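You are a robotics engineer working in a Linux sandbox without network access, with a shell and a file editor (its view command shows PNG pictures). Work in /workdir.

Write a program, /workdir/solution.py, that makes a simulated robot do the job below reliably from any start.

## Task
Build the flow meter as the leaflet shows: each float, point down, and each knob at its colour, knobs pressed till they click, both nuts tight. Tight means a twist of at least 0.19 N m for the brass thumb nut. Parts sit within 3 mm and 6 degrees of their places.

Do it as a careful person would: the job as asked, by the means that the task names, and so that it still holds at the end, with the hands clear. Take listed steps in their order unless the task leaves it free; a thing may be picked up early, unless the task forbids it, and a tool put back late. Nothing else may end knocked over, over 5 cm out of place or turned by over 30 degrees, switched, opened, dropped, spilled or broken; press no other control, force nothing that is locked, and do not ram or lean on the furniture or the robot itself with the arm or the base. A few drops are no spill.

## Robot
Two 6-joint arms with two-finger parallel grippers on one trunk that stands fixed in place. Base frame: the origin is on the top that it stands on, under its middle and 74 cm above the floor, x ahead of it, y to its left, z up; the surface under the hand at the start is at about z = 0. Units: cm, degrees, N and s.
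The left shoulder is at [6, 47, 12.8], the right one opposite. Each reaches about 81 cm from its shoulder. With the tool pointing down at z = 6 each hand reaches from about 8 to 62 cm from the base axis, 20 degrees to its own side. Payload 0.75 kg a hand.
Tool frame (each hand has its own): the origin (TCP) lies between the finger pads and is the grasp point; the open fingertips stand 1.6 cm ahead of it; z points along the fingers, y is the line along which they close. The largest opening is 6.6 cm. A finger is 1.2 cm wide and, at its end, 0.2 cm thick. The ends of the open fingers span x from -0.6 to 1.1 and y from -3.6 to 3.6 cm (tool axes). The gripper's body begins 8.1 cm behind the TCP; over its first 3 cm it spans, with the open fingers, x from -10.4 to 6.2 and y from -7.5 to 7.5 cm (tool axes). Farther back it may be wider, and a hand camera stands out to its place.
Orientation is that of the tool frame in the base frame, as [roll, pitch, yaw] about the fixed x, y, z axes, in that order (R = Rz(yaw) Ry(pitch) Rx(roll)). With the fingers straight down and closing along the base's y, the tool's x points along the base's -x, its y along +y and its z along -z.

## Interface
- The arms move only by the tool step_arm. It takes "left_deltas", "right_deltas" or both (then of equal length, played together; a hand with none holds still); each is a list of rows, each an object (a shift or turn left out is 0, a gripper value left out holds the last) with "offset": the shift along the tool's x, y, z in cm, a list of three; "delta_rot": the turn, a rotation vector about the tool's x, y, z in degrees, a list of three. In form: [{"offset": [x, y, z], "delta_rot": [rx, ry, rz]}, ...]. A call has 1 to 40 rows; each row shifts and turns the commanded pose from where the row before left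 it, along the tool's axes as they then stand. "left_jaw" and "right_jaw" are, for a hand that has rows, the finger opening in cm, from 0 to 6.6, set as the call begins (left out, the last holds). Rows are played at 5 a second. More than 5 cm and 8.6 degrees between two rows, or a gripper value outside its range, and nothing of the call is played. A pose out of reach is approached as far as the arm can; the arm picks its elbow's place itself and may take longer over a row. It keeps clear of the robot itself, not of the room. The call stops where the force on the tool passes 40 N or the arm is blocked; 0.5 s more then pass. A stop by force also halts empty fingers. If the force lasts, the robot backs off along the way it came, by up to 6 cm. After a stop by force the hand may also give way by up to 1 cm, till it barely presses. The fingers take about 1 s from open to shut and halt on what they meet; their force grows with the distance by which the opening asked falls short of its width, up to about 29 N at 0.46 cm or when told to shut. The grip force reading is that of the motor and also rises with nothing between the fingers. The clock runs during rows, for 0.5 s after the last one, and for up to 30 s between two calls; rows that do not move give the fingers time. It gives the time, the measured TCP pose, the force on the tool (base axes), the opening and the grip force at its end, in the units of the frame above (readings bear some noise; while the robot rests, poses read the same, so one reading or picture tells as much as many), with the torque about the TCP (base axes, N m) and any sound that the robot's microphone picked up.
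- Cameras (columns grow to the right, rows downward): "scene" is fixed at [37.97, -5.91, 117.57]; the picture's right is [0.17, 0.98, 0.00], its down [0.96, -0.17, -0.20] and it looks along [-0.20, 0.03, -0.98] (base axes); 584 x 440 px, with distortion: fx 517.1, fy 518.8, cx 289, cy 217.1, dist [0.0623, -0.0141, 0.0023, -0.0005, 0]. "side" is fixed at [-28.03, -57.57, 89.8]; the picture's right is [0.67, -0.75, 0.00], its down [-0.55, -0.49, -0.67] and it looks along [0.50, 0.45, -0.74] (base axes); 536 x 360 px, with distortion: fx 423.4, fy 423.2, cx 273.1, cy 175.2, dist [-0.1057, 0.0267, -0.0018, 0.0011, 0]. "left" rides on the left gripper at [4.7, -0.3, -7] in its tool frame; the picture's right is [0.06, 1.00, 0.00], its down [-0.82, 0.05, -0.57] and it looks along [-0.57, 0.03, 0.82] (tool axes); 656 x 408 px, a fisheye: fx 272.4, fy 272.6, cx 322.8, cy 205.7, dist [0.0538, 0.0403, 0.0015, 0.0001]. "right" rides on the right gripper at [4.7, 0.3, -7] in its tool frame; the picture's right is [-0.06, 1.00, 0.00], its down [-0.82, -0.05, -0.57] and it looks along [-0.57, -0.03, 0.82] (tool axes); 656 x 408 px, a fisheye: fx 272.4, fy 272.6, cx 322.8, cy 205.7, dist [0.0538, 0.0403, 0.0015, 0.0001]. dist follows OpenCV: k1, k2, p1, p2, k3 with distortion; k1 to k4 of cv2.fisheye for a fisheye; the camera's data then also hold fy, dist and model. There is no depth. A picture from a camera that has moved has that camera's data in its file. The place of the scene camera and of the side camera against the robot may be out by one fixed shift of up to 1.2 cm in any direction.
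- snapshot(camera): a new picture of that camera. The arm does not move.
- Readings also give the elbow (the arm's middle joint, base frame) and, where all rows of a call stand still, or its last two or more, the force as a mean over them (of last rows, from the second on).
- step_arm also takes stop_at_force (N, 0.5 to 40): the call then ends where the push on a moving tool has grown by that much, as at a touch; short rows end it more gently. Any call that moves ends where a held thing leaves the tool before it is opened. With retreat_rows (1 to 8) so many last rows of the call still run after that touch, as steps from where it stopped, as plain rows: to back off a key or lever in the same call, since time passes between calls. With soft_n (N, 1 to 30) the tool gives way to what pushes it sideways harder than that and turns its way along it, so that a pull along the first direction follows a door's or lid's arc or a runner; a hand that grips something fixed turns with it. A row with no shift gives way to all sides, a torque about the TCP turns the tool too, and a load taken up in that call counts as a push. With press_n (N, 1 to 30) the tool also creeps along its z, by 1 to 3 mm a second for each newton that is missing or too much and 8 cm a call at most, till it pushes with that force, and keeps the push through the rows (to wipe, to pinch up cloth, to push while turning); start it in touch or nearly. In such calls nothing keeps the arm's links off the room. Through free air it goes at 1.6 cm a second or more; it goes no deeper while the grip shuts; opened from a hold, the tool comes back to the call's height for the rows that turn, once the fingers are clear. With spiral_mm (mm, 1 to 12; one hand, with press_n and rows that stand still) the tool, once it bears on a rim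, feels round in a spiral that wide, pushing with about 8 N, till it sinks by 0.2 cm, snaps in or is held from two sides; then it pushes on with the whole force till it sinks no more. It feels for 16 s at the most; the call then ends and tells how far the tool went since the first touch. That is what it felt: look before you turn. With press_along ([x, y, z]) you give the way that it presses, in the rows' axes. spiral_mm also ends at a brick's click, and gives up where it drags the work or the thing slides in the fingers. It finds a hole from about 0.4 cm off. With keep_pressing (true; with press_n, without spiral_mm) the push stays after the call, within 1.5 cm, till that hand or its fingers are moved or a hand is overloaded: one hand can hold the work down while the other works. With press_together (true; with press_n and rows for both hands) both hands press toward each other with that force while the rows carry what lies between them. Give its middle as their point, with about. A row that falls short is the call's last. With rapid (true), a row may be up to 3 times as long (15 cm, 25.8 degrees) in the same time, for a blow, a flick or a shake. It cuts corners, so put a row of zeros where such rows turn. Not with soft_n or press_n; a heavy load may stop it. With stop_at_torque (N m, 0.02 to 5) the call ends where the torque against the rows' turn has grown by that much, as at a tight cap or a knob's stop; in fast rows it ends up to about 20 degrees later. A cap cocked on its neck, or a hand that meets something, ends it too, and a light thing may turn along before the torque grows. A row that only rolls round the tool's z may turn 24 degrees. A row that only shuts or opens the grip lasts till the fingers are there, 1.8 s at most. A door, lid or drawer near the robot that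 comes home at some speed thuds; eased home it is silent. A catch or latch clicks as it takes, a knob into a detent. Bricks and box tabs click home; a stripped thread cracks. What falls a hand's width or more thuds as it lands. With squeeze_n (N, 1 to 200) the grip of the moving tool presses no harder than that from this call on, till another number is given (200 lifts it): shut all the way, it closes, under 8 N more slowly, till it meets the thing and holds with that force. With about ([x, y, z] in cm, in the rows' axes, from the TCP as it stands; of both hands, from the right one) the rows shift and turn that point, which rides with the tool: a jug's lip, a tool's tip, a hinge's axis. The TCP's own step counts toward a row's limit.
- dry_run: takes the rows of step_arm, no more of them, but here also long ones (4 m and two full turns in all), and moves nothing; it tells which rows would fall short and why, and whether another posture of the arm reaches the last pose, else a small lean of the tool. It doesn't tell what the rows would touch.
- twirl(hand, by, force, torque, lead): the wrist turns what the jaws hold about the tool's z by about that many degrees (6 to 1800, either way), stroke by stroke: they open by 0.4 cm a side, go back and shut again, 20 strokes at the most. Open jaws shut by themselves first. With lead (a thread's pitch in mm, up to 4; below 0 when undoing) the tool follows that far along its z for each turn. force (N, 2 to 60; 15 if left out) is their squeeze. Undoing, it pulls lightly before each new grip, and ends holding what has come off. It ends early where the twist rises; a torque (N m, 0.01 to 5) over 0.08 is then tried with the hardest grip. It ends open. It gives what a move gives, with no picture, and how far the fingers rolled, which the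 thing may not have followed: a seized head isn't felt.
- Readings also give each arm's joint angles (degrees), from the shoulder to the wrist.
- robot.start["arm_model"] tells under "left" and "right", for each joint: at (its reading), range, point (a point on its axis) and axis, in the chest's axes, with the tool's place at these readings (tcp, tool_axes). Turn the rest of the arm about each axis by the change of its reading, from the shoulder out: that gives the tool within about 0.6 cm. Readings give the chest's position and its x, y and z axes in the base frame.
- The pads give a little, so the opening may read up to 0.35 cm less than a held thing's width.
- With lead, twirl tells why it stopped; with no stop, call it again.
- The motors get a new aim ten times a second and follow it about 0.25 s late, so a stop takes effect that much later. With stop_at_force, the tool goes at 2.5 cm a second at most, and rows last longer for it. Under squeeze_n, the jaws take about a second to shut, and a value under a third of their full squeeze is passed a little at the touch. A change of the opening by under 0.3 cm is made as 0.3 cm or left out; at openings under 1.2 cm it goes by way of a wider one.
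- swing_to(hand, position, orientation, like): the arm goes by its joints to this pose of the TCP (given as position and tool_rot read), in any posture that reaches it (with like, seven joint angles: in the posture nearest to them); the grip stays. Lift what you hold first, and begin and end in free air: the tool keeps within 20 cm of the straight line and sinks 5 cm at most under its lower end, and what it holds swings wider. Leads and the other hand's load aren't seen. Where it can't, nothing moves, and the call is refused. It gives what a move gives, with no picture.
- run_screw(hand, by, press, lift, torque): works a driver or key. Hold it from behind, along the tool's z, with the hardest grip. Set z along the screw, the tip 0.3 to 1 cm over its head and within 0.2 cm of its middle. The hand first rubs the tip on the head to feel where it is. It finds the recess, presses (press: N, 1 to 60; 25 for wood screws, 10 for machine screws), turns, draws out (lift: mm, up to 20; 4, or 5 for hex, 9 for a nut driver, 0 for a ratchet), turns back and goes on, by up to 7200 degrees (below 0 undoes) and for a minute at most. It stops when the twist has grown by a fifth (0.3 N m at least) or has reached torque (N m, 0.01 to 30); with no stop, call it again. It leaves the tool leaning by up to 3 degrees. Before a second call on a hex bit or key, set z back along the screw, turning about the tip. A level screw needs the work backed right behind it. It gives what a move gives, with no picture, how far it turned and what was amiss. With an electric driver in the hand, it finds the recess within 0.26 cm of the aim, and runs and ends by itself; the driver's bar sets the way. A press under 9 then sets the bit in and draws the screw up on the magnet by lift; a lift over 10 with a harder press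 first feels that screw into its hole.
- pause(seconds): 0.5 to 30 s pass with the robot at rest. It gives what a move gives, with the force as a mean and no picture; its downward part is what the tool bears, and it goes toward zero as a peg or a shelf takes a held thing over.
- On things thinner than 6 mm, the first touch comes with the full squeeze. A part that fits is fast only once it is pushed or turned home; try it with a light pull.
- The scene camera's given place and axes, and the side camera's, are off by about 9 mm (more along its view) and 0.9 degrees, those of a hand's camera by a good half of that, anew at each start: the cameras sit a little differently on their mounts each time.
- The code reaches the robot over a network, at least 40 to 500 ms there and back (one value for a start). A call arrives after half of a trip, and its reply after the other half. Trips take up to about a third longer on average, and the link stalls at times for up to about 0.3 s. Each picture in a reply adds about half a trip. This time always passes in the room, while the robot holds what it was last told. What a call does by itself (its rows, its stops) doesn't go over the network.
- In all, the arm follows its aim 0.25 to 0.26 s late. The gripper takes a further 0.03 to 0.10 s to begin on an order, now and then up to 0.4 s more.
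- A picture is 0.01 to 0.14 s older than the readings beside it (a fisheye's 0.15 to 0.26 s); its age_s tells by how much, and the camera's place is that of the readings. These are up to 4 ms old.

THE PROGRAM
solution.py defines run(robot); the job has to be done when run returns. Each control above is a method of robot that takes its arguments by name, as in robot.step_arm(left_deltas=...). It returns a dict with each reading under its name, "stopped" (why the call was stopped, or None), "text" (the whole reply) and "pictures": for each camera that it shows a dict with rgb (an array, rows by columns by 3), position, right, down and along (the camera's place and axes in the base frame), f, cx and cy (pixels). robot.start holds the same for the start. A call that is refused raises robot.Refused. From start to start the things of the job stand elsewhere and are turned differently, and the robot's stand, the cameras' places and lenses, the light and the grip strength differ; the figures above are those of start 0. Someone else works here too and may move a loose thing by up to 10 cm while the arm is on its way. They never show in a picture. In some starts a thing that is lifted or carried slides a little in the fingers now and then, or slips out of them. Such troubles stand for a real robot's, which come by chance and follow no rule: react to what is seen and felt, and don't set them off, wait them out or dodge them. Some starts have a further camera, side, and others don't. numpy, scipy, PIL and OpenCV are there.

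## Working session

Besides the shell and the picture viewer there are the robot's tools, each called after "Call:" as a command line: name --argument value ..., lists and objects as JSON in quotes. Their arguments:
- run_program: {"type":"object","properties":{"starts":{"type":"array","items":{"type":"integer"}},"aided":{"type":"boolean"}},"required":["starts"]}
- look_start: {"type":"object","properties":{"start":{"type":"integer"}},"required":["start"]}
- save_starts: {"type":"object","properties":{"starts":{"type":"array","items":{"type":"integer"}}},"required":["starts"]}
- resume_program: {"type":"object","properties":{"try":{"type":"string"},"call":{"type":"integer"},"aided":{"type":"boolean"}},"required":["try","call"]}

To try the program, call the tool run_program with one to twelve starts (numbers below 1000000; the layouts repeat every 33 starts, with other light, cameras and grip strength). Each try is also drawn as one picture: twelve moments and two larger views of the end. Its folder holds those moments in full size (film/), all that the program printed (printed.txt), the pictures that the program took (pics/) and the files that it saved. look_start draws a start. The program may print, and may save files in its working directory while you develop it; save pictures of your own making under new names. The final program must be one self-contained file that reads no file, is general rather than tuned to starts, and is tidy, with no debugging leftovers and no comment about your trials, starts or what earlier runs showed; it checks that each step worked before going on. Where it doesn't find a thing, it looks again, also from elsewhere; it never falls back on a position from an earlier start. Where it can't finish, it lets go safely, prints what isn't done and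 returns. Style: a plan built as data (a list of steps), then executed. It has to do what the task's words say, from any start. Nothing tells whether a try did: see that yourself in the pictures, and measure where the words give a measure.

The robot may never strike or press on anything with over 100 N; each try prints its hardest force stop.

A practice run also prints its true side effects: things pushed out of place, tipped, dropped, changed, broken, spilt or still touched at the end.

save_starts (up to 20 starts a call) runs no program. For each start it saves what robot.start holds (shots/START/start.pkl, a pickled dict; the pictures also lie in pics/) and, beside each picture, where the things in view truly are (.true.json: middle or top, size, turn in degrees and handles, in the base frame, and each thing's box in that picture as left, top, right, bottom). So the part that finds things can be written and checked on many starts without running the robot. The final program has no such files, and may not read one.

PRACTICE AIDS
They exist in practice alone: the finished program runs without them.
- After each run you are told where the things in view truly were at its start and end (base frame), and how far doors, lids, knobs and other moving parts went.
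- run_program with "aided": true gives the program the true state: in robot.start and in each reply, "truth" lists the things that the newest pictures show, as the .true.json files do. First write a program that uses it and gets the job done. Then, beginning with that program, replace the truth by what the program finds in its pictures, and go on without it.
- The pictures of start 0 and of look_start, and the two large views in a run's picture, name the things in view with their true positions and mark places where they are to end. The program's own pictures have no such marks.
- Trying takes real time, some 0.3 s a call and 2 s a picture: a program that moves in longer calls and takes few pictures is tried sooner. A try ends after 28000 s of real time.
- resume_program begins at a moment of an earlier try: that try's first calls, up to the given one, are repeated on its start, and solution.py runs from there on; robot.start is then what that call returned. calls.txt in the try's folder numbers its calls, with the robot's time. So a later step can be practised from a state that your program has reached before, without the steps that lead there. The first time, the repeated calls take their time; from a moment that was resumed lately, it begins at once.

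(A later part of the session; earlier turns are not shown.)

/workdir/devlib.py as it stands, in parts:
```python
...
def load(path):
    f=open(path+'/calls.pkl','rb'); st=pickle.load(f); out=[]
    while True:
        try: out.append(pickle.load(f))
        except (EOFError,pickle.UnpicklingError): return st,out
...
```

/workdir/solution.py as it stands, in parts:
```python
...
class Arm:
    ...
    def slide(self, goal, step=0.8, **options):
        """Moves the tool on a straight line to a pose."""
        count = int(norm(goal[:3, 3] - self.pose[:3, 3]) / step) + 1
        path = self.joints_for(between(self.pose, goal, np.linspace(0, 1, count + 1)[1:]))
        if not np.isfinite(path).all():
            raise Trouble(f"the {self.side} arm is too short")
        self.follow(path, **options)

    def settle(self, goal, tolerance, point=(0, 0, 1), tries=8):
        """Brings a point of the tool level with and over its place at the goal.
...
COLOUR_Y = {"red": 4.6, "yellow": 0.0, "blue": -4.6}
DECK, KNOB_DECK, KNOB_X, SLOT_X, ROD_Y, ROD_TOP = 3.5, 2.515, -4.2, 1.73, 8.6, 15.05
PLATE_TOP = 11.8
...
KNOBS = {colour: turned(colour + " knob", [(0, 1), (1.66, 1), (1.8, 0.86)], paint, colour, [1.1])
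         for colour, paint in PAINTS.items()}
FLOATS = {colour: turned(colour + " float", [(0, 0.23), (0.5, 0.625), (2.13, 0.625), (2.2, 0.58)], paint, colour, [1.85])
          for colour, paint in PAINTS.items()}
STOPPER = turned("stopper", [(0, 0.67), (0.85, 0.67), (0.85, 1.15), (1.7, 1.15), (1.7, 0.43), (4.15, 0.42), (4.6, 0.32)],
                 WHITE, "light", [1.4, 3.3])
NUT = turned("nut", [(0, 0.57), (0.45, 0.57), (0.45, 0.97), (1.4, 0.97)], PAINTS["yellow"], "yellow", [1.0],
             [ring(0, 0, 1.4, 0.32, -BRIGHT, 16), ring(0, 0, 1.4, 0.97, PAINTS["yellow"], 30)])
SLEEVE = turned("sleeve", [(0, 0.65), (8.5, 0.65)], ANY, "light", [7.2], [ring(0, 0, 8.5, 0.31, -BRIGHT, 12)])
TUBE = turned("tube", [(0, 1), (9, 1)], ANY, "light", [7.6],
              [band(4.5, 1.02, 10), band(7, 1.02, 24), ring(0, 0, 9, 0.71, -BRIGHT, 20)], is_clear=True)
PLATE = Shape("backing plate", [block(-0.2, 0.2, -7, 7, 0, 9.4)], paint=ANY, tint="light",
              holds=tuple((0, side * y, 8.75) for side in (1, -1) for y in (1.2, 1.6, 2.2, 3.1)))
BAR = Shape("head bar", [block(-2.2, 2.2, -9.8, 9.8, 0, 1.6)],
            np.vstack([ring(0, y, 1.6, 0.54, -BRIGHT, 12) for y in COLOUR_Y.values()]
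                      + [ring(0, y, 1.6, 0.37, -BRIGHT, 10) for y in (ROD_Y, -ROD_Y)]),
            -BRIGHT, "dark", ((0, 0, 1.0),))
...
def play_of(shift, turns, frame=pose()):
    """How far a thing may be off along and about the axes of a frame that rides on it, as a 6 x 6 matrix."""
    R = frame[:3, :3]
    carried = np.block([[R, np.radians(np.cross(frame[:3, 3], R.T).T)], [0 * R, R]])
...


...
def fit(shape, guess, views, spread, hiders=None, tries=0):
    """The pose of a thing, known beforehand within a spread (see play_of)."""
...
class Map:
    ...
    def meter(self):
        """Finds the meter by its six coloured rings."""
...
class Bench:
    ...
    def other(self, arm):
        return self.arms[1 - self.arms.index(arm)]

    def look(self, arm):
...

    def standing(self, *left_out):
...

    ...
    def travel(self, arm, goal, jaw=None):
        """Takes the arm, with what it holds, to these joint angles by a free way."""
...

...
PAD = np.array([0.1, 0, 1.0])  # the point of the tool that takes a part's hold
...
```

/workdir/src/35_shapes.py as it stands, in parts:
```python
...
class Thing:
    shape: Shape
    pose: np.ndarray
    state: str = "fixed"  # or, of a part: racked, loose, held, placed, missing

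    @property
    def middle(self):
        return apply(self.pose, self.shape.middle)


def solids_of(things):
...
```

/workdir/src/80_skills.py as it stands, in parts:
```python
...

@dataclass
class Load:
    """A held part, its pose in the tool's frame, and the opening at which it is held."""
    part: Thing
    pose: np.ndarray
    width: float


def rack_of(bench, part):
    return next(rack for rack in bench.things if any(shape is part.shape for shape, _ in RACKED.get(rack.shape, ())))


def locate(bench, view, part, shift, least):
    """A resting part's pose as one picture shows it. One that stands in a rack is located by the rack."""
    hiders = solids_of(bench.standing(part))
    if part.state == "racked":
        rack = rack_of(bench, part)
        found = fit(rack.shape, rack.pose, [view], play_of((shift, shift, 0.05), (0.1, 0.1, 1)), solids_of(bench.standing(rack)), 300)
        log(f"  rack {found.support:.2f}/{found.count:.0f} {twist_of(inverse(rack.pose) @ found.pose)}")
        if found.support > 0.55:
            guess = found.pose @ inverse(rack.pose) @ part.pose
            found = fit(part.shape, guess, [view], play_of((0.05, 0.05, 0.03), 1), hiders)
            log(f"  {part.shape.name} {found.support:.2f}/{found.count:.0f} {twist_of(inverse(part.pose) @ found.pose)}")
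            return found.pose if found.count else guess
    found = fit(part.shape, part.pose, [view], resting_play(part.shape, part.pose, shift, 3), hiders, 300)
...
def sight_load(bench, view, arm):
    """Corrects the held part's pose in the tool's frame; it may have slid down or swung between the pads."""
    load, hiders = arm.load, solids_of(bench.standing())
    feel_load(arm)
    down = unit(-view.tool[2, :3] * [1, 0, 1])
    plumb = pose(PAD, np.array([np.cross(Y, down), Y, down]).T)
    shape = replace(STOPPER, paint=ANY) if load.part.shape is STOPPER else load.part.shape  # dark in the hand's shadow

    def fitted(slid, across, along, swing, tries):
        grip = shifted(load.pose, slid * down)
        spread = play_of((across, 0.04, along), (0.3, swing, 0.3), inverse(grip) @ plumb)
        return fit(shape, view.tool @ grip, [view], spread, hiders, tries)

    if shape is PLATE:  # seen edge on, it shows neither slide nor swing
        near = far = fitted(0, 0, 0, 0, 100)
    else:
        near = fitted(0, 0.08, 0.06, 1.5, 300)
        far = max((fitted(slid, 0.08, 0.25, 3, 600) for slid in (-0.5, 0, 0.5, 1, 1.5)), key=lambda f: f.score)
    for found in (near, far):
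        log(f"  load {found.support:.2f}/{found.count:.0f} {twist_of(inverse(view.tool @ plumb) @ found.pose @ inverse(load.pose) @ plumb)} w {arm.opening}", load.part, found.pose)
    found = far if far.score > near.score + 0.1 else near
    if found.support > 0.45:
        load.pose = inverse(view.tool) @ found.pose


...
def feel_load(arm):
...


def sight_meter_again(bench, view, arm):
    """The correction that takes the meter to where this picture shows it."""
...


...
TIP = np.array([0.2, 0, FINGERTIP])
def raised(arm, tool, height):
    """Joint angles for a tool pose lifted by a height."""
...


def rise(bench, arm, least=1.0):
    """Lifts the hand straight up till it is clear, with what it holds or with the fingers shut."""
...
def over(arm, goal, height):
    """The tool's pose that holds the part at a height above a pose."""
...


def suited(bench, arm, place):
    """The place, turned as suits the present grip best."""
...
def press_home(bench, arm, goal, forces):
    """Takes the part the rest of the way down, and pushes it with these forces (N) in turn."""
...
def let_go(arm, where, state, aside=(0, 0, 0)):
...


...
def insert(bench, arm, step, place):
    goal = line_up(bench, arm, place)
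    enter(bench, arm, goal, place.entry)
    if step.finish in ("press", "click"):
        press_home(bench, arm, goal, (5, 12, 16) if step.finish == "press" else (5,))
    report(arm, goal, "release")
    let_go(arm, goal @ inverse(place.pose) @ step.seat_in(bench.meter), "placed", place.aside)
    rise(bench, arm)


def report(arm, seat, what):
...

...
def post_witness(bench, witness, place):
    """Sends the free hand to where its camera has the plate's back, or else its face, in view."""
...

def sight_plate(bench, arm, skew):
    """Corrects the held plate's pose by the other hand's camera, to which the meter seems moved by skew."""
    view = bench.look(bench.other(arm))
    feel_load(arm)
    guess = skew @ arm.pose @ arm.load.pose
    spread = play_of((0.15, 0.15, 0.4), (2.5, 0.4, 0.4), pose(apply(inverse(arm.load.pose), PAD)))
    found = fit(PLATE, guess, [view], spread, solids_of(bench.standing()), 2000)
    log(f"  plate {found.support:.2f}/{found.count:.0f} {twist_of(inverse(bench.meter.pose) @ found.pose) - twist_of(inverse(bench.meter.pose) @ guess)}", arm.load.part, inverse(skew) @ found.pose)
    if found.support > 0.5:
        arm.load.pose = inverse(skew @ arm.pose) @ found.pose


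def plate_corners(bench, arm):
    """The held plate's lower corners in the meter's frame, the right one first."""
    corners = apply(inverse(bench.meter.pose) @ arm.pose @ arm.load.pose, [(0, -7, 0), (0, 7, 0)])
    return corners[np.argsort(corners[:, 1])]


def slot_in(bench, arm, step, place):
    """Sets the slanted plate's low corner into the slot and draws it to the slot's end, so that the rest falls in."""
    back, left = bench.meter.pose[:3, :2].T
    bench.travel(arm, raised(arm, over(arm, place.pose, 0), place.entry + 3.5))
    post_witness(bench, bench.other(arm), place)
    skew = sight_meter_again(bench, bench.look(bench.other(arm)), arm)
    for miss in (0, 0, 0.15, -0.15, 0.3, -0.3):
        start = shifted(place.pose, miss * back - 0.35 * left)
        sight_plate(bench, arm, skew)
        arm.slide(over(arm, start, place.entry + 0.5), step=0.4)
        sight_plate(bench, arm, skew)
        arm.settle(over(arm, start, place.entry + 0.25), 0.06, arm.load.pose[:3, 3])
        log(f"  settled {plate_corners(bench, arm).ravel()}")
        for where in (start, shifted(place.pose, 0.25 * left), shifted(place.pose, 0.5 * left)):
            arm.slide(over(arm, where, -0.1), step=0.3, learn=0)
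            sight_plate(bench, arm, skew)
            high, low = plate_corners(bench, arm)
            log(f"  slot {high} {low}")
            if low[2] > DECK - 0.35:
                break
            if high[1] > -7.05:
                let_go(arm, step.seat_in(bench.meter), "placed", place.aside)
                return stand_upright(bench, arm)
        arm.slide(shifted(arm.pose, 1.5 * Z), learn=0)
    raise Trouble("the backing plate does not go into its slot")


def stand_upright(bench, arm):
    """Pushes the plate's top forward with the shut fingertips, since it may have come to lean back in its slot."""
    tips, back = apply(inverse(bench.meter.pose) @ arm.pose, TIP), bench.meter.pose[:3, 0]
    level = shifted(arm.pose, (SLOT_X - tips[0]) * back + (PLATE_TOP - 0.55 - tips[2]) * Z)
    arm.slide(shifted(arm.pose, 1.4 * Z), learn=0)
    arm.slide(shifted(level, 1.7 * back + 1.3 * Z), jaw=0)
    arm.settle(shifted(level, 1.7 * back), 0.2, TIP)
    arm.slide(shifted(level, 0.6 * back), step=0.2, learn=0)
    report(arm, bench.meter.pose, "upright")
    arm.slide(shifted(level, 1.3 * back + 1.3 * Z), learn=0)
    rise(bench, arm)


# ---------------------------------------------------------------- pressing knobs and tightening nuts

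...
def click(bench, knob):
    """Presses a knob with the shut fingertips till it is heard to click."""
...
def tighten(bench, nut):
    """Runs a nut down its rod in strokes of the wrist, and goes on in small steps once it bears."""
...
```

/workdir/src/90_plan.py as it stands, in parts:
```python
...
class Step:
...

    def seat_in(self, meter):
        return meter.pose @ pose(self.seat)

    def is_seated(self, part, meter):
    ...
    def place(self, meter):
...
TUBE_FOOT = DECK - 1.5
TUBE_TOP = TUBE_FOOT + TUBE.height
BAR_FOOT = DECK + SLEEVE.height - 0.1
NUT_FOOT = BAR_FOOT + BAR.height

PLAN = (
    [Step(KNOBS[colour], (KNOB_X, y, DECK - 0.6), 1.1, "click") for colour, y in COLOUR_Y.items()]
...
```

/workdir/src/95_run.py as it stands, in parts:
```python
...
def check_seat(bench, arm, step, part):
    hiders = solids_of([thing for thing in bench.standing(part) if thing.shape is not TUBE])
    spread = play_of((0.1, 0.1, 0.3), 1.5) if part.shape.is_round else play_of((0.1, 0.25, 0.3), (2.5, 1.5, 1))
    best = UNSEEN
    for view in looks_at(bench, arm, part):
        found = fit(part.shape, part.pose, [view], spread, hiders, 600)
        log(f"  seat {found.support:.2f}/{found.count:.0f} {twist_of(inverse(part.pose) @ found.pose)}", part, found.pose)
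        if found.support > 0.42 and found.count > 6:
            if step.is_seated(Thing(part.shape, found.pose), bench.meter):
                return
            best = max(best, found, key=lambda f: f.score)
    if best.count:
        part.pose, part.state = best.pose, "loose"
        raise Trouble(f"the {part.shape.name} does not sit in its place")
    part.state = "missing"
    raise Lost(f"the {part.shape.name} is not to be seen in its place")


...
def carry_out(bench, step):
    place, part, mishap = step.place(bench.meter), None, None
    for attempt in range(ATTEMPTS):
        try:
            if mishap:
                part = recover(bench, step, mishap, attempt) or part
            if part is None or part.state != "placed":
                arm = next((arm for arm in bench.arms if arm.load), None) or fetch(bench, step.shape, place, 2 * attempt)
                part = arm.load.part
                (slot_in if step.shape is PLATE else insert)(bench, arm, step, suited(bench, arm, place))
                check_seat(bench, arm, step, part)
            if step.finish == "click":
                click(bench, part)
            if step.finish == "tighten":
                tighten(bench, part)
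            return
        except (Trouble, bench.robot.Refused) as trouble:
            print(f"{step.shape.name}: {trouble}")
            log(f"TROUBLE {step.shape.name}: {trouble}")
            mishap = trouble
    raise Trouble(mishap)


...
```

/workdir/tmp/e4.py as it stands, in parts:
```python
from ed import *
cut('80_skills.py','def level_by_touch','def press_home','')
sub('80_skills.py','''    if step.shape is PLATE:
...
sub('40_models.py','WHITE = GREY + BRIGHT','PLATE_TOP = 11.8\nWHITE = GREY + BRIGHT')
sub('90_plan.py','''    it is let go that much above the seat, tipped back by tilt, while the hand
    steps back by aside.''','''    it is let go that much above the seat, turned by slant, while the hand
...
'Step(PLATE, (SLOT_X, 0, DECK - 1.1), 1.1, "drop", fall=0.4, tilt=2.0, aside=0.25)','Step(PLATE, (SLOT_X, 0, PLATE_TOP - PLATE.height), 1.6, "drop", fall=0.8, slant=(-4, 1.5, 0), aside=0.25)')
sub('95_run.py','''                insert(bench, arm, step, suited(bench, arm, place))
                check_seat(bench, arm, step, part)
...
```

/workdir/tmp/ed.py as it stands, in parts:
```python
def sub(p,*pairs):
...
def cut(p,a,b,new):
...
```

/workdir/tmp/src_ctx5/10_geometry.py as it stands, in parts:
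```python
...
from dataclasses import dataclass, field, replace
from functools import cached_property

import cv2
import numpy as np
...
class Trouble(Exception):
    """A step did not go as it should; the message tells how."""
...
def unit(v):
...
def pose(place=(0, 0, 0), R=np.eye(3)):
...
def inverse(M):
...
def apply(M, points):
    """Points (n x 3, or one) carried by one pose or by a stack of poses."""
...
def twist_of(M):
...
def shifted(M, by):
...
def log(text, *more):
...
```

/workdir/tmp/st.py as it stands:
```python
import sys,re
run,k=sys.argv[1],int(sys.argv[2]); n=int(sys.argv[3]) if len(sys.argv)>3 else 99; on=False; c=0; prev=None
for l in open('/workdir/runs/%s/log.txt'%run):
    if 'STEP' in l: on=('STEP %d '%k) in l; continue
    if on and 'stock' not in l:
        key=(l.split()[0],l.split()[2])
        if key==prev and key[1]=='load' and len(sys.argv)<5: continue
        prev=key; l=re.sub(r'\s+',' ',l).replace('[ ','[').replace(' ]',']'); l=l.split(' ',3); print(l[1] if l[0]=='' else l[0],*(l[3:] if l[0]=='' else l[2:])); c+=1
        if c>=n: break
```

Call:
resume_program --try "024_start19" --call 589 --aided true

```text
start 19: the program ran to its end; ended at 1008 s after 89 calls; force stops 0; side effects: none; picture: runs/025_start19/film.png
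truly, at the start (base frame, cm): flow tube middle [37.9, 44.0, 5.1], turned -95.0 degrees; red float middle [40.2, 34.7, 1.1], turned -133.0 degrees; outlet stopper middle [2.5, -17.0, 2.3], turned 106.0 degrees; flow tube middle [37.4, 38.5, 5.1], turned -95.0 degrees; yellow float middle [39.2, 22.9, 1.1], turned -73.0 degrees; outlet stopper middle [15.6, -8.1, 2.3], turned -88.0 degrees; flow tube middle [36.9, 33.1, 5.1], turned -95.0 degrees; blue float middle [32.1, 44.5, 2.6], turned -95.0 degrees; outlet stopper middle [41.7, -0.7, 1.1], turned 140.0 degrees; spacer sleeve middle [34.5, -7.1, 4.9], turned -76.0 degrees; spacer sleeve middle [38.7, -24.2, 4.9], turned -76.0 degrees; backing plate middle [40.3, -14.7, 5.3], turned -76.0 degrees; head bar middle [3.1, -21.8, 0.8], turned 46.0 degrees; red valve knob middle [32.4, 26.8, 0.9], turned 175.0 degrees; yellow valve knob middle [18.5, 42.8, 0.9], turned -118.0 degrees; blue valve knob middle [18.5, 18.4, 0.9], turned 52.0 degrees
truly, at the end (base frame, cm): flow tube middle [32.0, 14.6, 6.5], turned -146.0 degrees; red float middle [32.0, 14.6, 3.1], turned -56.0 degrees; outlet stopper middle [32.0, 10.0, 12.4], turned 30.0 degrees; flow tube middle [32.0, 5.4, 6.5], turned -135.0 degrees; yellow float middle [32.0, 10.0, 3.1], turned -100.0 degrees; outlet stopper middle [32.0, 14.6, 12.4], turned -57.0 degrees; flow tube middle [32.0, 10.0, 6.5], turned -136.0 degrees; blue float middle [31.9, 5.5, 3.1], turned -137.0 degrees; outlet stopper middle [32.0, 5.4, 12.4], turned -17.0 degrees; spacer sleeve middle [32.0, 18.6, 7.7], turned -73.0 degrees; spacer sleeve middle [32.0, 1.4, 7.7], turned -51.0 degrees; backing plate middle [33.8, 10.1, 7.1], turned -90.0 degrees; head bar middle [32.0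, 10.0, 12.7], turned 90.0 degrees; red valve knob middle [27.8, 14.6, 3.8], turned 130.0 degrees; yellow valve knob middle [27.8, 10.0, 3.8], turned 168.0 degrees; blue valve knob middle [27.8, 5.4, 3.8], turned -52.0 degrees
resumed 0.24 ns/024_start19/state_867.2.pkl
```

```bash
cd /workdir && python3 tmp/st.py 025_start19 14 | cut -c1-200
```

```text
591 backing plate right cost 5.6 final True lean 27 24 at [39.63 -14.87 5.34] opening 1.8 
594 rack 0.95/72 [-0.05 0.02 0.02 0.02 0. 0.02] 
594 backing plate 0.91/35 [-0.03 0.03 0.02 0.04 0.11 -0.14] 
599 rack 0.89/71 [-0.05 0.01 0.05 0.03 0.02 0.] 
599 backing plate 0.89/49 [-0.05 0.01 0.05 0.21 0.28 0.12] 
600 grip off [0.05 -0.08 0.2 0.1 -0.04 0.11] width 0.3 force 28.9 
603 load 0.86/47 [-0. 0.02 -0. 0.02 -0. 0.2] w 0.3 | err [0.02 -0.07 0.09] tilt 1/1 
604 witness 155 [-27.83 39.33 44.35 -36.79 115.05 111.76] ray [16.58 9.78 14.66] 
607 meter 0.87/96 [-0.01 -0.06 -0.01 0.04 0. 0.02] 
609 plate 0.82/72 [-0.03 -0.08 0. -0.2 -0.09 -0.09] | err [-0.06 -0.03 0.13] tilt 4/4 
612 plate 0.77/70 [0.04 0.03 -0.02 0.19 -0.05 0.04] | err [-0.04 -0.02 0.1] tilt 4/4 
620 settled [1.66 -7.41 4.52 1.63 6.55 3.49] 
623 plate 0.84/72 [-0. 0.02 0.02 0.01 0.07 0.12] | err [-0.02 -0.01 0.07] tilt 4/4 
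623 slot [1.8 -7.31 3.93] [1.72 6.66 3.01] 
626 plate 0.84/73 [-0.01 -0. 0.03 -0.03 0.09 0.13] | err [-0.06 -0.02 0.15] tilt 4/4 
626 slot [1.86 -6.94 4.04] [1.75 7.03 3.06] 
632 upright [2.48 -0.47 11.22] F [7.7, 10.7, 0.8] 0.0 
636 seat 0.94/58 [0.03 -0.04 0.07 -0.2 0.18 0.31] | err [-0.02 -0.12 0.09] tilt 0/0 
```

Call:
resume_program --try "024_start29" --call 551 --aided true

```text
start 29: the program ran to its end; ended at 954 s after 128 calls; force stops 0; side effects: none; picture: runs/026_start29/film.png
truly, at the start (base frame, cm): flow tube middle [41.0, 46.5, 5.1], turned -85.0 degrees; red float middle [26.6, 43.6, 1.1], turned -147.0 degrees; outlet stopper middle [21.7, 19.0, 2.3], turned 9.0 degrees; flow tube middle [41.5, 41.0, 5.1], turned -85.0 degrees; yellow float middle [24.4, 36.3, 1.1], turned 62.0 degrees; outlet stopper middle [14.0, -0.9, 1.1], turned 2.0 degrees; flow tube middle [42.0, 35.5, 5.1], turned -85.0 degrees; blue float middle [25.8, 54.1, 1.1], turned -162.0 degrees; outlet stopper middle [32.5, 1.2, 2.3], turned 40.0 degrees; spacer sleeve middle [38.3, -7.1, 4.9], turned -88.0 degrees; spacer sleeve middle [38.8, -24.7, 4.9], turned -88.0 degrees; backing plate middle [42.3, -15.8, 5.3], turned -88.0 degrees; head bar middle [13.9, -10.1, 0.8], turned 1.0 degrees; red valve knob middle [4.0, 31.3, 0.9], turned -99.0 degrees; yellow valve knob middle [29.4, 49.9, 0.9], turned 20.0 degrees; blue valve knob middle [20.9, 34.2, 0.9], turned -137.0 degrees
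truly, at the end (base frame, cm): flow tube middle [32.0, 15.0, 6.5], turned -135.0 degrees; red float middle [32.1, 19.6, 3.1], turned -164.0 degrees; outlet stopper middle [32.0, 19.6, 12.4], turned 24.0 degrees; flow tube middle [32.0, 19.6, 6.5], turned -120.0 degrees; yellow float middle [31.9, 15.1, 3.1], turned 50.0 degrees; outlet stopper middle [32.0, 10.4, 12.4], turned -123.0 degrees; flow tube middle [32.0, 10.4, 6.5], turned -135.0 degrees; blue float middle [32.0, 10.4, 3.1], turned 157.0 degrees; outlet stopper middle [31.9, 15.0, 12.4], turned 24.0 degrees; spacer sleeve middle [32.0, 23.6, 7.7], turned -70.0 degrees; spacer sleeve middle [32.0, 6.4, 7.7], turned -53.0 degrees; backing plate middle [33.8, 15.0, 7.1], turned -90.0 degrees; head bar middle [32.0, 15.0, 12.7], turned -90.0 degrees; red valve knob middle [27.8, 19.6, 3.8], turned -100.0 degrees; yellow valve knob middle [27.8, 15.0, 3.8], turned -11.0 degrees; blue valve knob middle [27.8, 10.4, 3.8], turned -107.0 degrees
resumed 0.16 ns/024_start29/state_783.3.pkl
backing plate: the right arm is too short
```

Call:
resume_program --try "024_start10" --call 561 --aided true

```text
start 10: the program ran to its end; ended at 1011 s after 114 calls; force stops 0; side effects: none; picture: runs/027_start10/film.png
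truly, at the start (base frame, cm): flow tube middle [36.1, 45.7, 5.1], turned -97.0 degrees; red float middle [29.6, 40.9, 2.6], turned -97.0 degrees; outlet stopper middle [33.5, 12.2, 2.3], turned -50.0 degrees; flow tube middle [35.4, 40.2, 5.1], turned -97.0 degrees; yellow float middle [19.1, 26.1, 1.1], turned -70.0 degrees; outlet stopper middle [22.7, -33.0, 2.3], turned 175.0 degrees; flow tube middle [34.7, 34.7, 5.1], turned -97.0 degrees; blue float middle [30.3, 46.4, 2.6], turned -97.0 degrees; outlet stopper middle [18.7, -23.9, 2.3], turned -180.0 degrees; spacer sleeve middle [36.2, 0.7, 4.9], turned -101.0 degrees; spacer sleeve middle [32.7, -16.6, 4.9], turned -101.0 degrees; backing plate middle [38.2, -8.7, 5.3], turned -101.0 degrees; head bar middle [15.1, -12.9, 0.8], turned 21.0 degrees; red valve knob middle [10.5, 23.4, 0.9], turned -151.0 degrees; yellow valve knob middle [20.5, 48.8, 0.9], turned -3.0 degrees; blue valve knob middle [25.3, 28.5, 0.9], turned 165.0 degrees
truly, at the end (base frame, cm): flow tube middle [27.0, 15.0, 6.5], turned -150.0 degrees; red float middle [26.9, 19.7, 3.1], turned -145.0 degrees; outlet stopper middle [26.9, 19.6, 12.4], turned -110.0 degrees; flow tube middle [27.0, 10.4, 6.5], turned -149.0 degrees; yellow float middle [27.0, 15.0, 3.1], turned -38.0 degrees; outlet stopper middle [27.0, 10.4, 12.4], turned 177.0 degrees; flow tube middle [27.0, 19.6, 6.5], turned -135.0 degrees; blue float middle [27.0, 10.4, 3.1], turned -127.0 degrees; outlet stopper middle [27.0, 15.0, 12.4], turned 166.0 degrees; spacer sleeve middle [27.0, 23.6, 7.7], turned -90.0 degrees; spacer sleeve middle [27.0, 6.4, 7.7], turned -79.0 degrees; backing plate middle [28.8, 15.1, 7.1], turned 90.0 degrees; head bar middle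 [27.0, 15.0, 12.7], turned 90.0 degrees; red valve knob middle [22.8, 19.6, 3.8], turned -166.0 degrees; yellow valve knob middle [22.8, 15.0, 3.8], turned -107.0 degrees; blue valve knob middle [22.8, 10.4, 3.8], turned -58.0 degrees
resumed 0.15 ns/024_start10/state_823.8.pkl
```

```bash
cd /workdir && for r in 026_start29 027_start10; do python3 tmp/st.py $r 14 | tail -n +8 | cut -c1-200; done
```

```text
566 witness 198 [-22.92 36.95 61.44 -41.02 111.1 122.3] ray [13.84 8.45 8.33] 
569 meter 0.85/93 [0. -0.06 -0.02 0.03 0.05 0.04] 
571 plate 0.80/69 [0.17 -0.09 -0.04 -0.23 -0.08 0.16] | err [0.01 -0.06 0.16] tilt 6/6 
574 plate 0.75/69 [-0.05 0.01 -0.07 0.12 0.2 0.01] | err [0. 0.02 0.08] tilt 4/5 
581 settled [1.71 -7.27 4.62 1.74 6.7 3.66] 
584 plate 0.57/52 [0.06 -0.1 -0.02 -0.97 -0.21 0.13] | err [0. 0.07 0.86] tilt 4/5 
584 slot [1.73 -7.12 4.27] [1.67 6.84 3.28] 
587 plate 0.81/72 [0.09 -0.07 -0.68 -0.23 -0.29 -0.37] | err [0.02 -0.02 0.11] tilt 5/5 
590 plate 0.84/75 [-0.02 -0. -0. 0.04 -0.12 -0.06] | err [0.03 0.04 0.12] tilt 5/5 
598 settled [1.65 -7.11 4.93 1.55 6.86 4.06] 
601 plate 0.74/67 [-0.12 0.28 -0.02 2.49 0.07 0.14] | err [0.09 -0.02 0.06] tilt 2/3 
601 slot [1.71 -6.76 3.74] [1.64 7.24 3.58] 
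604 plate 0.77/67 [-0.1 0.03 0.04 -0.53 0.34 0.22] | err [-0.07 0.03 0.1] tilt 2/3 
607 plate 0.85/76 [0.02 -0.01 0. -0.15 0.28 0.07] | err [-0.05 0.03 0.11] tilt 5/5 
615 settled [1.99 -7.34 4.86 1.98 6.62 3.89] 
618 plate 0.88/78 [0. 0.34 -0.19 2.86 0.21 0.04] | err [-0.06 0.02 0.11] tilt 1/1 
618 slot [1.99 -6.66 3.51] [2.05 7.34 3.51] 
621 plate 0.81/73 [0.03 0.01 0.05 0.02 -0.03 -0.05] | err [-0.06 0.01 0.14] tilt 2/1 
624 plate 0.83/74 [0.01 0.04 0.01 0.18 0.03 -0.05] | err [-0.02 -0.04 0.17] tilt 4/4 
632 settled [1.6 -7.39 4.5 1.63 6.57 3.45] 
635 plate 0.79/53 [0.05 -0. -0.04 -0.04 -0.17 0.] | err [-0. -0.01 0.11] tilt 4/4 
635 slot [1.66 -7.31 3.52] [1.71 6.65 2.52] 
638 plate 0.78/56 [-0.04 -0.02 0.01 -0.28 0.09 0.] | err [0.05 -0.01 0.14] tilt 5/5 
638 slot [1.81 -6.93 3.68] [1.85 7.03 2.62] 
640 TROUBLE backing plate: the right arm is too short 
580 witness 8 [37.76 34.15 66.89 61.28 77.78 -95.93] ray [14.26 -24.54 9.13] 
583 meter 0.77/96 [0.05 -0.01 -0.01 0.14 -0.07 -0.06] 
585 plate 0.88/81 [0.02 0.32 -0.18 -0.07 2.1 0.2] | err [0.08 0.01 0.13] tilt 3/3 
588 plate 0.85/78 [-0.04 0.05 -0. -0.1 -0. -0.01] | err [0.04 0.03 0.18] tilt 5/5 
589 settled [1.72 -7.29 4.72 1.78 6.68 3.73] 
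592 plate 0.73/51 [0.06 0.27 -0.05 -4.19 -11.63 -358.99] | err [0.05 0.25 0.16] tilt 4/4 
592 slot [1.94 -7.14 3.5] [1.74 6.83 2.62] 
595 plate 0.77/51 [-0.04 0.11 -0.04 -0.01 0.27 0.39] | err [0.01 0.34 0.07] tilt 4/4 
595 slot [1.9 -6.75 3.41] [1.7 7.22 2.53] 
600 upright [2.31 -0.88 11.1] F [4.1, -6.4, 0.3] 0.0 
604 seat 0.94/58 [0.08 0.39 0.08 -0.2 0.15 1.11] | err [0.02 0.32 0.09] tilt 0/0 
607 seat 0.87/45 [0.03 0.05 -0.15 0.07 0.54 0.27] | err [0. -0.04 -0.14] tilt 1/0 
```

```bash
cd /workdir/tmp && cat > e1.py <<'E'
from ed import *
sub('80_skills.py','''    feel_load(arm)
    down = unit(''','''    feel_load(arm)
    if load.part.shape is PLATE:  # seen edge on, it shows neither slide nor swing
        return
    down = unit(''',
'''    if shape is PLATE:  # seen edge on, it shows neither slide nor swing
        near = far = fitted(0, 0, 0, 0, 100)
    else:
        near = fitted(0, 0.08, 0.06, 1.5, 300)
        far = max((fitted(slid, 0.08, 0.25, 3, 600) for slid in (-0.5, 0, 0.5, 1, 1.5)), key=lambda f: f.score)
''','''    near = fitted(0, 0.06, 1.5, 300)
    far = max((fitted(slid, 0.25, 3, 600) for slid in (-0.5, 0, 0.5, 1, 1.5)), key=lambda f: f.score)
''','def fitted(slid, across, along, swing, tries)','def fitted(slid, along, swing, tries)','play_of((across, 0.04, along)','play_of((0.08, 0.04, along)',
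'''    if step.finish in ("press", "click"):
        press_home(bench, arm, goal, (5, 12, 16) if step.finish == "press" else (5,))
''','''    if step.pushes:
        press_home(bench, arm, goal, step.pushes)
''','''step.seat_in(bench.meter), "placed", place.aside)
    rise''','''step.seat_in(bench.meter), "released", place.aside)
    rise''')
cut('80_skills.py','def sight_plate','def plate_corners','''def sight_plate(bench, arm, skew):
    """Corrects the held plate's pose by the other hand's camera, to which the meter seems moved by skew."""
    view = bench.look(bench.other(arm))
    feel_load(arm)
    guess, hiders = skew @ arm.pose @ arm.load.pose, solids_of(bench.standing())
    spread = play_of((0.1, 0.1, 0.3), (2.5, 0.4, 0.4), pose(apply(inverse(arm.load.pose), PAD)))
    near, far = (fit(PLATE, shifted(guess, -slid * Z), [view], spread, hiders, 1500) for slid in (0, 0.9))
    found = far if far.score > near.score + 0.05 else near
    log(f"  plate {found.support:.2f}/{found.count:.0f} {twist_of(inverse(guess) @ found.pose)}", arm.load.part, inverse(skew) @ found.pose)
    if found.support > 0.5:
        arm.load.pose = inverse(skew @ arm.pose) @ found.pose


''')
cut('80_skills.py','def slot_in','# ---------------------------------------------------------------- pressing knobs','''def slot_in(bench, arm, step, place):
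    """Sets the slanted plate's low corner into the slot and draws it to the slot's end, so that the rest falls in."""
    plate, (back, left) = arm.load.part, bench.meter.pose[:3, :2].T
    bench.travel(arm, raised(arm, over(arm, place.pose, 0), place.entry + 2.5))
    post_witness(bench, bench.other(arm), place)
    skew = sight_meter_again(bench, bench.look(bench.other(arm)), arm)
    for miss in (0, 0, -0.1, 0.1, -0.2, 0.2):
        start = shifted(place.pose, miss * back - 0.35 * left)
        sight_plate(bench, arm, skew)
        arm.slide(over(arm, start, place.entry + 0.5), step=0.4)
        sight_plate(bench, arm, skew)
        arm.settle(over(arm, start, place.entry + 0.25), 0.06, arm.load.pose[:3, 3])
        log(f"  settled {plate_corners(bench, arm).ravel()}")
        for where in (start, shifted(place.pose, 0.25 * left), shifted(place.pose, 0.5 * left)):
            arm.slide(over(arm, where, -0.1), step=0.3, learn=0)
            sight_plate(bench, arm, skew)
            high, low = plate_corners(bench, arm)
            log(f"  slot {high} {low}")
            if low[2] > DECK - 0.35:
                break
            if high[1] > -7.05:
                let_go(arm, step.seat_in(bench.meter), "released", place.aside)
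                return stand_upright(bench, arm, plate, skew)
        arm.slide(shifted(arm.pose, 1.5 * Z), learn=0)
    raise Trouble("the backing plate does not go into its slot")


def stand_upright(bench, arm, plate, skew):
    """Lifts the hand off the plate; if that has come to lean back in its slot, the shut fingertips push it forward."""
    tips, back = apply(inverse(bench.meter.pose) @ arm.pose, TIP), bench.meter.pose[:3, 0]
    level = shifted(arm.pose, (SLOT_X - tips[0]) * back + (PLATE_TOP - 0.55 - tips[2]) * Z)
    arm.slide(shifted(arm.pose, 1.6 * Z), learn=0)
    for behind in (0.65, 0.5, 0.35):
        found = fit(PLATE, skew @ plate.pose, [bench.look(bench.other(arm))], play_of((0.05, 0.08, 0.05), (0.3, 2, 0.3)),
                    solids_of(bench.standing(plate)), 600)
        log(f"  lean {found.support:.2f}/{found.count:.0f} {twist_of(inverse(skew @ plate.pose) @ found.pose)} {found.pose[:3, 2] @ back:.3f}", plate, inverse(skew) @ found.pose)
        if found.support < 0.5 or found.pose[:3, 2] @ back < np.sin(np.radians(1.5)):
            break
        arm.slide(shifted(level, 1.7 * back + 1.3 * Z), jaw=0)
        arm.settle(shifted(level, 1.7 * back), 0.2, TIP)
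        arm.slide(shifted(level, behind * back), step=0.2, learn=0)
        report(arm, bench.meter.pose, "upright")
        arm.slide(shifted(level, 1.3 * back + 1.3 * Z), learn=0)
    rise(bench, arm)


''')
cut('90_plan.py','@dataclass','    def seat_in','''@dataclass
class Step:
    """A part, its seat in the meter's frame, and the skills that put it there and finish it.

    The part first meets the meter at entry above its seat, and is pushed home
    with each of the pushes (N). If fall is given, it is let go that much above
    the seat, turned by slant, while the hand steps back by aside.
    """
    shape: Shape
    seat: tuple
    entry: float
    pushes: tuple = ()
    put: Callable = insert
    finish: Callable = None
    fall: float = 0.0
    slant: tuple = (0, 0, 0)
    aside: float = 0.0

    @property
    def proud(self):
        """How far above its seat the part may stand till it is pressed or screwed home."""
        return 0.6 if self.finish else 0.0

''')
cut('90_plan.py','PLAN = (',None,'''FIRMLY = (5, 12, 16)

PLAN = (
    [Step(KNOBS[colour], (KNOB_X, y, DECK - 0.6), 1.1, (5,), finish=click) for colour, y in COLOUR_Y.items()]
    + [Step(SLEEVE, (0, y, DECK - 0.05), ROD_TOP - DECK + 0.05, FIRMLY) for y in (ROD_Y, -ROD_Y)]
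    + [Step(TUBE, (0, y, TUBE_FOOT), 1.5, FIRMLY) for y in COLOUR_Y.values()]
    + [Step(FLOATS[colour], (0, y, TUBE_FOOT), TUBE.height, fall=8.0) for colour, y in COLOUR_Y.items()]
    + [Step(STOPPER, (0, y, TUBE_TOP - 0.88), 0.88, FIRMLY) for y in COLOUR_Y.values()]
    + [Step(PLATE, (SLOT_X, 0, PLATE_TOP - PLATE.height), 1.6, put=slot_in, fall=0.8, slant=(-4, 1.5, 0), aside=0.25)]
    + [Step(BAR, (0, 0, BAR_FOOT), ROD_TOP - BAR_FOOT, FIRMLY)]
    + [Step(NUT, (0, y, NUT_FOOT), ROD_TOP - NUT_FOOT, finish=tighten, fall=0.6) for y in (ROD_Y, -ROD_Y)])
''')
sub('90_plan.py','''NUT_FOOT = BAR_FOOT + BAR.height

FIRMLY''','''NUT_FOOT = BAR_FOOT + BAR.height
FIRMLY''')
sub('10_geometry.py','from functools import cached_property\n','from functools import cached_property\nfrom typing import Callable\n')
sub('35_shapes.py','racked, loose, held, placed, missing','racked, loose, held, released (on its seat, unchecked), placed, missing')
sub('95_run.py','''            if step.is_seated(Thing(part.shape, found.pose), bench.meter):
                return
''','''            if step.is_seated(Thing(part.shape, found.pose), bench.meter):
                part.state = "placed"
                return
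''','''            if part is None or part.state != "placed":
''','''            if part is None or part.state not in ("released", "placed"):
''','''                (slot_in if step.shape is PLATE else insert)(bench, arm, step, suited(bench, arm, place))
                check_seat(bench, arm, step, part)
            if step.finish == "click":
                click(bench, part)
            if step.finish == "tighten":
                tighten(bench, part)
''','''                step.put(bench, arm, step, suited(bench, arm, place))
            if part.state == "released":
                check_seat(bench, arm, step, part)
            if step.finish:
                step.finish(bench, part)
''')
E
python3 e1.py; cd ..; python3 build.py final && python3 -m pyflakes solution.py 2>&1 | head; grep -n "log(\|report(" solution.py; wc solution.py
```

```text
python3.13: No module named pyflakes
946:    logs = np.log(cv2.GaussianBlur(view.rgb.astype(np.float32), (0, 0), 0.6) + 4)
 2083 12316 97651 solution.py
```

Call:
run_program --starts '[40,42,61,63]'

```text
start 40: the program ran to its end; ended at 1418 s after 933 calls; force stops 0; side effects: none; picture: runs/028_start40/film.png
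truly, at the start (base frame, cm): flow tube middle [41.3, 38.5, 5.1], turned -81.0 degrees; red float middle [36.4, 32.1, 2.6], turned -81.0 degrees; outlet stopper middle [24.0, 7.9, 2.3], turned 1.0 degrees; flow tube middle [42.2, 33.1, 5.1], turned -81.0 degrees; yellow float middle [23.2, 25.8, 1.1], turned 9.0 degrees; outlet stopper middle [13.8, -3.9, 2.3], turned 116.0 degrees; flow tube middle [43.0, 27.6, 5.1], turned -81.0 degrees; blue float middle [26.0, 42.3, 1.1], turned 28.0 degrees; outlet stopper middle [23.7, -1.1, 2.3], turned 51.0 degrees; spacer sleeve middle [33.4, -10.7, 4.9], turned -77.0 degrees; spacer sleeve middle [37.3, -27.8, 4.9], turned -77.0 degrees; backing plate middle [39.1, -18.4, 5.3], turned -77.0 degrees; head bar middle [6.8, -13.9, 0.8], turned 4.0 degrees; red valve knob middle [21.8, 16.8, 0.9], turned -138.0 degrees; yellow valve knob middle [29.8, 35.1, 0.9], turned -15.0 degrees; blue valve knob middle [18.0, 30.3, 0.9], turned 137.0 degrees
truly, at the end (base frame, cm): flow tube middle [32.0, 5.4, 6.5], turned -135.0 degrees; red float middle [32.0, 14.7, 3.1], turned -103.0 degrees; outlet stopper middle [32.0, 5.4, 12.4], turned -45.0 degrees; flow tube middle [32.0, 14.6, 6.5], turned -105.0 degrees; yellow float middle [32.0, 10.0, 3.1], turned 35.0 degrees; outlet stopper middle [32.0, 14.6, 12.4], turned 146.0 degrees; flow tube middle [32.0, 10.0, 6.5], turned -120.0 degrees; blue float middle [32.0, 5.4, 3.1], turned 4.0 degrees; outlet stopper middle [32.0, 10.0, 12.4], turned -13.0 degrees; spacer sleeve middle [32.0, 18.6, 7.7], turned -64.0 degrees; spacer sleeve middle [32.0, 1.4, 7.7], turned -50.0 degrees; backing plate middle [33.8, 10.1, 7.1], turned -90.0 degrees; head bar middle [32.0, 10.0,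 12.7], turned 90.0 degrees; red valve knob middle [27.8, 14.6, 3.8], turned -166.0 degrees; yellow valve knob middle [27.8, 10.0, 3.8], turned -17.0 degrees; blue valve knob middle [27.8, 5.4, 3.8], turned 121.0 degrees
backing plate: something is in the right hand's way

start 42: the program ran to its end; ended at 1716 s after 1071 calls; force stops 0; side effects: none; picture: runs/028_start42/film.png
truly, at the start (base frame, cm): flow tube middle [38.0, 38.9, 5.1], turned -101.0 degrees; red float middle [39.8, 31.6, 1.1], turned 95.0 degrees; outlet stopper middle [20.5, -30.8, 2.3], turned 154.0 degrees; flow tube middle [36.9, 33.5, 5.1], turned -101.0 degrees; yellow float middle [38.0, 23.8, 1.1], turned 47.0 degrees; outlet stopper middle [38.6, -33.8, 2.3], turned -149.0 degrees; flow tube middle [35.9, 28.1, 5.1], turned -101.0 degrees; blue float middle [41.3, 39.8, 1.1], turned -8.0 degrees; outlet stopper middle [27.6, -20.2, 2.3], turned 33.0 degrees; spacer sleeve middle [38.2, -10.4, 4.9], turned -86.0 degrees; spacer sleeve middle [39.4, -28.0, 4.9], turned -86.0 degrees; backing plate middle [42.6, -18.9, 5.3], turned -86.0 degrees; head bar middle [12.0, -26.5, 0.8], turned -93.0 degrees; red valve knob middle [16.3, 21.9, 0.9], turned 49.0 degrees; yellow valve knob middle [21.6, 34.9, 0.9], turned -90.0 degrees; blue valve knob middle [24.1, 41.8, 0.9], turned -78.0 degrees
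truly, at the end (base frame, cm): flow tube middle [32.0, 10.0, 6.5], turned -153.0 degrees; outlet stopper middle [32.0, 14.6, 12.4], turned -146.0 degrees; flow tube middle [32.0, 14.6, 6.5], turned -120.0 degrees; outlet stopper middle [32.0, 10.0, 12.4], turned -108.0 degrees; flow tube middle [32.0, 5.4, 6.5], turned -136.0 degrees; outlet stopper middle [32.0, 5.4, 12.4], turned 48.0 degrees; spacer sleeve middle [32.0, 18.6, 7.7], turned -71.0 degrees; spacer sleeve middle [32.0, 1.4, 7.7], turned -57.0 degrees; backing plate middle [34.1, 10.0, 7.1], turned -90.0 degrees; head bar middle [32.0, 10.0, 12.7], turned -90.0 degrees; red valve knob middle [27.8, 14.6, 3.8], turned 34.0 degrees; yellow valve knob middle [27.8, 10.0, 3.8], turned -135.0 degrees; blue valve knob middle [27.8, 5.4, 3.8], turned -137.0 degrees; brass thumb nut middle [32.0, 18.6, 14.2], turned 124.0 degrees; brass thumb nut middle [32.0, 1.4, 14.2], turned -174.0 degrees; flow tube holder middle [33.9, 34.1, 1.1], turned -100.0 degrees

start 61: the program ran to its end; ended at 1994 s after 1055 calls; force stops 0; side effects: none; picture: runs/028_start61/film.png
truly, at the start (base frame, cm): flow tube middle [35.3, 29.3, 5.1], turned -89.0 degrees; red float middle [41.5, 27.0, 1.1], turned -165.0 degrees; outlet stopper middle [20.3, -39.5, 1.6], turned 151.0 degrees; flow tube middle [35.3, 23.8, 5.1], turned -89.0 degrees; yellow float middle [37.1, 11.1, 1.1], turned -72.0 degrees; outlet stopper middle [16.2, -3.9, 2.3], turned -40.0 degrees; flow tube middle [35.4, 18.3, 5.1], turned -89.0 degrees; blue float middle [24.7, 29.8, 1.1], turned -11.0 degrees; outlet stopper middle [31.1, -12.8, 2.3], turned 16.0 degrees; spacer sleeve middle [36.9, -23.2, 4.9], turned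 -100.0 degrees; spacer sleeve middle [33.8, -40.5, 4.9], turned -100.0 degrees; backing plate middle [39.1, -32.5, 5.3], turned -100.0 degrees; head bar middle [23.5, -41.4, 0.8], turned -85.0 degrees; red valve knob middle [19.0, 10.1, 0.9], turned -94.0 degrees; yellow valve knob middle [17.2, 29.8, 0.9], turned -74.0 degrees; blue valve knob middle [23.0, 17.6, 0.9], turned -51.0 degrees
truly, at the end (base frame, cm): flow tube middle [32.0, 0.0, 6.5], turned -120.0 degrees; red float middle [31.9, 4.6, 3.1], turned 164.0 degrees; outlet stopper middle [32.0, -4.6, 12.4], turned -169.0 degrees; flow tube middle [32.0, -4.6, 6.5], turned -106.0 degrees; yellow float middle [32.0, 0.0, 3.1], turned -41.0 degrees; outlet stopper middle [32.0, 4.6, 12.4], turned -26.0 degrees; flow tube middle [32.0, 4.6, 6.5], turned -105.0 degrees; blue float middle [32.0, -4.5, 3.1], turned -26.0 degrees; outlet stopper middle [32.0, 0.0, 12.4], turned 61.0 degrees; spacer sleeve middle [32.0, 8.6, 7.7], turned -75.0 degrees; spacer sleeve middle [32.0, -8.6, 7.7], turned -73.0 degrees; backing plate middle [33.8, 0.1, 7.1], turned -90.0 degrees; head bar middle [32.0, 0.0, 12.7], turned -90.0 degrees; red valve knob middle [27.8, 4.6, 3.8], turned -109.0 degrees; yellow valve knob middle [27.8, 0.0, 3.8], turned -105.0 degrees; blue valve knob middle [27.8, -4.6, 3.8], turned -66.0 degrees

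start 63: the program ran to its end; ended at 1430 s after 1075 calls; force stops 0; side effects: none; picture: runs/028_start63/film.png
truly, at the start (base frame, cm): flow tube middle [36.4, 27.4, 5.1], turned -67.0 degrees; red float middle [24.5, 24.8, 1.1], turned 133.0 degrees; outlet stopper middle [39.5, 4.0, 2.3], turned 116.0 degrees; flow tube middle [38.6, 22.3, 5.1], turned -67.0 degrees; yellow float middle [31.8, 15.5, 1.1], turned 85.0 degrees; outlet stopper middle [22.4, 1.1, 2.3], turned -142.0 degrees; flow tube middle [40.7, 17.2, 5.1], turned -67.0 degrees; blue float middle [26.7, 34.3, 1.1], turned -152.0 degrees; outlet stopper middle [12.8, -23.0, 0.9], turned 102.0 degrees; spacer sleeve middle [38.8, -16.6, 4.9], turned -108.0 degrees; spacer sleeve middle [33.4, -33.4, 4.9], turned -108.0 degrees; backing plate middle [39.7, -26.2, 5.3], turned -108.0 degrees; head bar middle [4.0, -25.9, 0.8], turned 106.0 degrees; red valve knob middle [9.0, 14.7, 0.9], turned -162.0 degrees; yellow valve knob middle [8.7, 20.5, 0.9], turned 2.0 degrees; blue valve knob middle [17.9, 30.3, 0.9], turned -18.0 degrees
truly, at the end (base frame, cm): flow tube middle [32.0, -4.6, 6.5], turned -90.0 degrees; red float middle [31.9, 4.6, 3.1], turned 135.0 degrees; outlet stopper middle [32.0, 0.1, 12.4], turned 25.0 degrees; flow tube middle [32.0, 4.6, 6.5], turned -90.0 degrees; yellow float middle [32.0, 0.0, 3.1], turned 31.0 degrees; outlet stopper middle [32.0, 4.7, 12.4], turned -127.0 degrees; flow tube middle [32.0, 0.0, 6.5], turned -91.0 degrees; blue float middle [32.0, -4.6, 3.1], turned 179.0 degrees; outlet stopper middle [32.0, -4.6, 12.4], turned 91.0 degrees; spacer sleeve middle [32.0, -8.6, 7.7], turned -95.0 degrees; spacer sleeve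 middle [32.0, 8.6, 7.7], turned -70.0 degrees; backing plate middle [12.4, -0.2, 4.7], turned -89.0 degrees; head bar middle [4.0, -25.9, 0.8], turned 106.0 degrees; red valve knob middle [27.8, 4.6, 3.8], turned 107.0 degrees; yellow valve knob middle [27.8, 0.0, 3.8], turned 3.0 degrees; blue valve knob middle [27.8, -4.6, 3.8], turned -33.0 degrees
red knob: the red knob is not where it was
backing plate: something is in the right hand's way
backing plate: the backing plate does not go into its slot
backing plate: the backing plate does not go into its slot
backing plate: the backing plate does not go into its slot
backing plate: the backing plate is held awkwardly
backing plate: the backing plate is held awkwardly
backing plate: the backing plate is held awkwardly
backing plate: the backing plate is held awkwardly
backing plate: the backing plate is held awkwardly
Stopped, because the backing plate is held awkwardly. Not done: backing plate, head bar, nut, nut.
```

```bash
cd /workdir && ls runs/028_start63 runs/028_start63/pics | head -20; ls runs/028_start63/pics | wc -l; grep -n "" runs/028_start63/calls.txt | sed -n 600,612p | cut -c1-250; for s in 63 42 40; do echo $s; awk '/snapshot/{print $1, $2,$3,$4,$5,$6}' runs/028_start$s/calls.txt | tail -n 200 | awk '{k=$NF; if(k!=p) printf "%s | ", $0; p=k}'; echo; done
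```

```text
runs/028_start63:
calls.txt
film
film.png
pics
printed.txt
solution.py

runs/028_start63/pics:
000_left.json
000_left.png
000_right.json
000_right.png
000_scene.json
000_scene.png
000_side.json
000_side.png
007_left.json
007_left.png
011_left.json
474
600:600 925.8 s snapshot
601:601 926.3 s dry_run
602:602 932.1 s step_arm
603:603 933.2 s pause
604:604 933.2 s snapshot
605:605 934.9 s step_arm
606:606 936.2 s step_arm
607:607 937.5 s step_arm
608:608 938.7 s step_arm
609:609 939.9 s step_arm
610:610 940.9 s pause
611:611 941.0 s snapshot
612:612 942.2 s step_arm
63
118 254.5 s snapshot   | 
42
6 23.9 s snapshot   | 
40
6 23.3 s snapshot   | 
```

```bash
cd /workdir && for s in 63 42; do ls runs/028_start$s/pics | grep png | sed 's/.png//' | awk -F_ '$1+0>560' | sort -n | awk -F_ '{printf "%s%s ", $1, substr($2,1,1)}'; echo; done; cat tmp/mont.py | head -20
```

```text
563l 567l 570l 573l 586l 590l 594l 598l 601l 604l 614l 619l 624l 628l 631l 634l 647l 651l 659l 663l 666l 669l 683l 689r 694r 698r 701r 704r 714r 718r 723r 727r 732l 734l 737l 743l 746l 749l 752l 755l 766l 768l 771l 783l 786l 789l 792l 795l 801l 804l 807l 810l 813l 817l 820l 823l 826l 829l 834l 837l 840l 843l 846l 852l 855l 858l 869l 872l 875l 884l 886l 889l 894l 897l 900l 903l 906l 918l 921l 924l 927l 930l 936l 939l 942l 950l 953l 956l 959l 962l 970l 973l 976l 987l 997l 999l 1002l 1006l 1009l 1012l 1015l 1018l 1021l 1024l 1027l 1030l 1033l 1040l 1043l 1046l 1053l 1056l 1059l 1062l 1065l 1074l 1077l 1080l 1088l 1091l 1094l 1118r 1121r 
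562l 565l 569l 583l 589r 594r 598r 601r 604r 616l 623l 627l 630l 633l 646l 652r 657r 661r 664r 667r 685r 690r 694r 698r 701r 704r 721r 726r 732r 736r 740l 742l 745l 751l 754l 758l 761l 767r 771r 775r 778r 781r 792l 800l 804l 807l 810l 825l 830r 836r 841r 844r 847r 859l 869l 873l 876l 879l 889l 892l 998l 1003r 1008r 1012r 1015r 1018r 1029r 1034l 1131l 
import cv2, sys, numpy as np
# usage: mont.py out cols scale files...
out=sys.argv[1]; cols=int(sys.argv[2]); sc=float(sys.argv[3]); fs=sys.argv[4:]
ims=[]
for f in fs:
    crop=None
    if ':' in f:
        f,c=f.split(':'); crop=list(map(int,c.split(',')))
    im=cv2.imread(f)
    if crop: im=im[crop[1]:crop[3],crop[0]:crop[2]]
    im=cv2.resize(im,None,fx=sc,fy=sc,interpolation=cv2.INTER_CUBIC if sc>1 else cv2.INTER_AREA)
    cv2.putText(im,f.split('/')[-1][:-4],(3,14),0,0.5,(0,255,255),1)
    ims.append(im)
H=max(i.shape[0] for i in ims); W=max(i.shape[1] for i in ims)
ims=[cv2.copyMakeBorder(i,0,H-i.shape[0],0,W-i.shape[1],0) for i in ims]
while len(ims)%cols: ims.append(np.zeros_like(ims[0]))
cv2.imwrite(out,np.vstack([np.hstack(ims[i:i+cols]) for i in range(0,len(ims),cols)]))
```

```bash
cd /workdir/runs/028_start63/pics && python3 /workdir/tmp/mont.py /workdir/tmp/o.png 4 0.9 $(for n in 737 746 749 752 771 786 792 795 846 930 1024 1094; do echo ${n}_left.png:130,60,530,400; done)
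```

```text
(no output)
```

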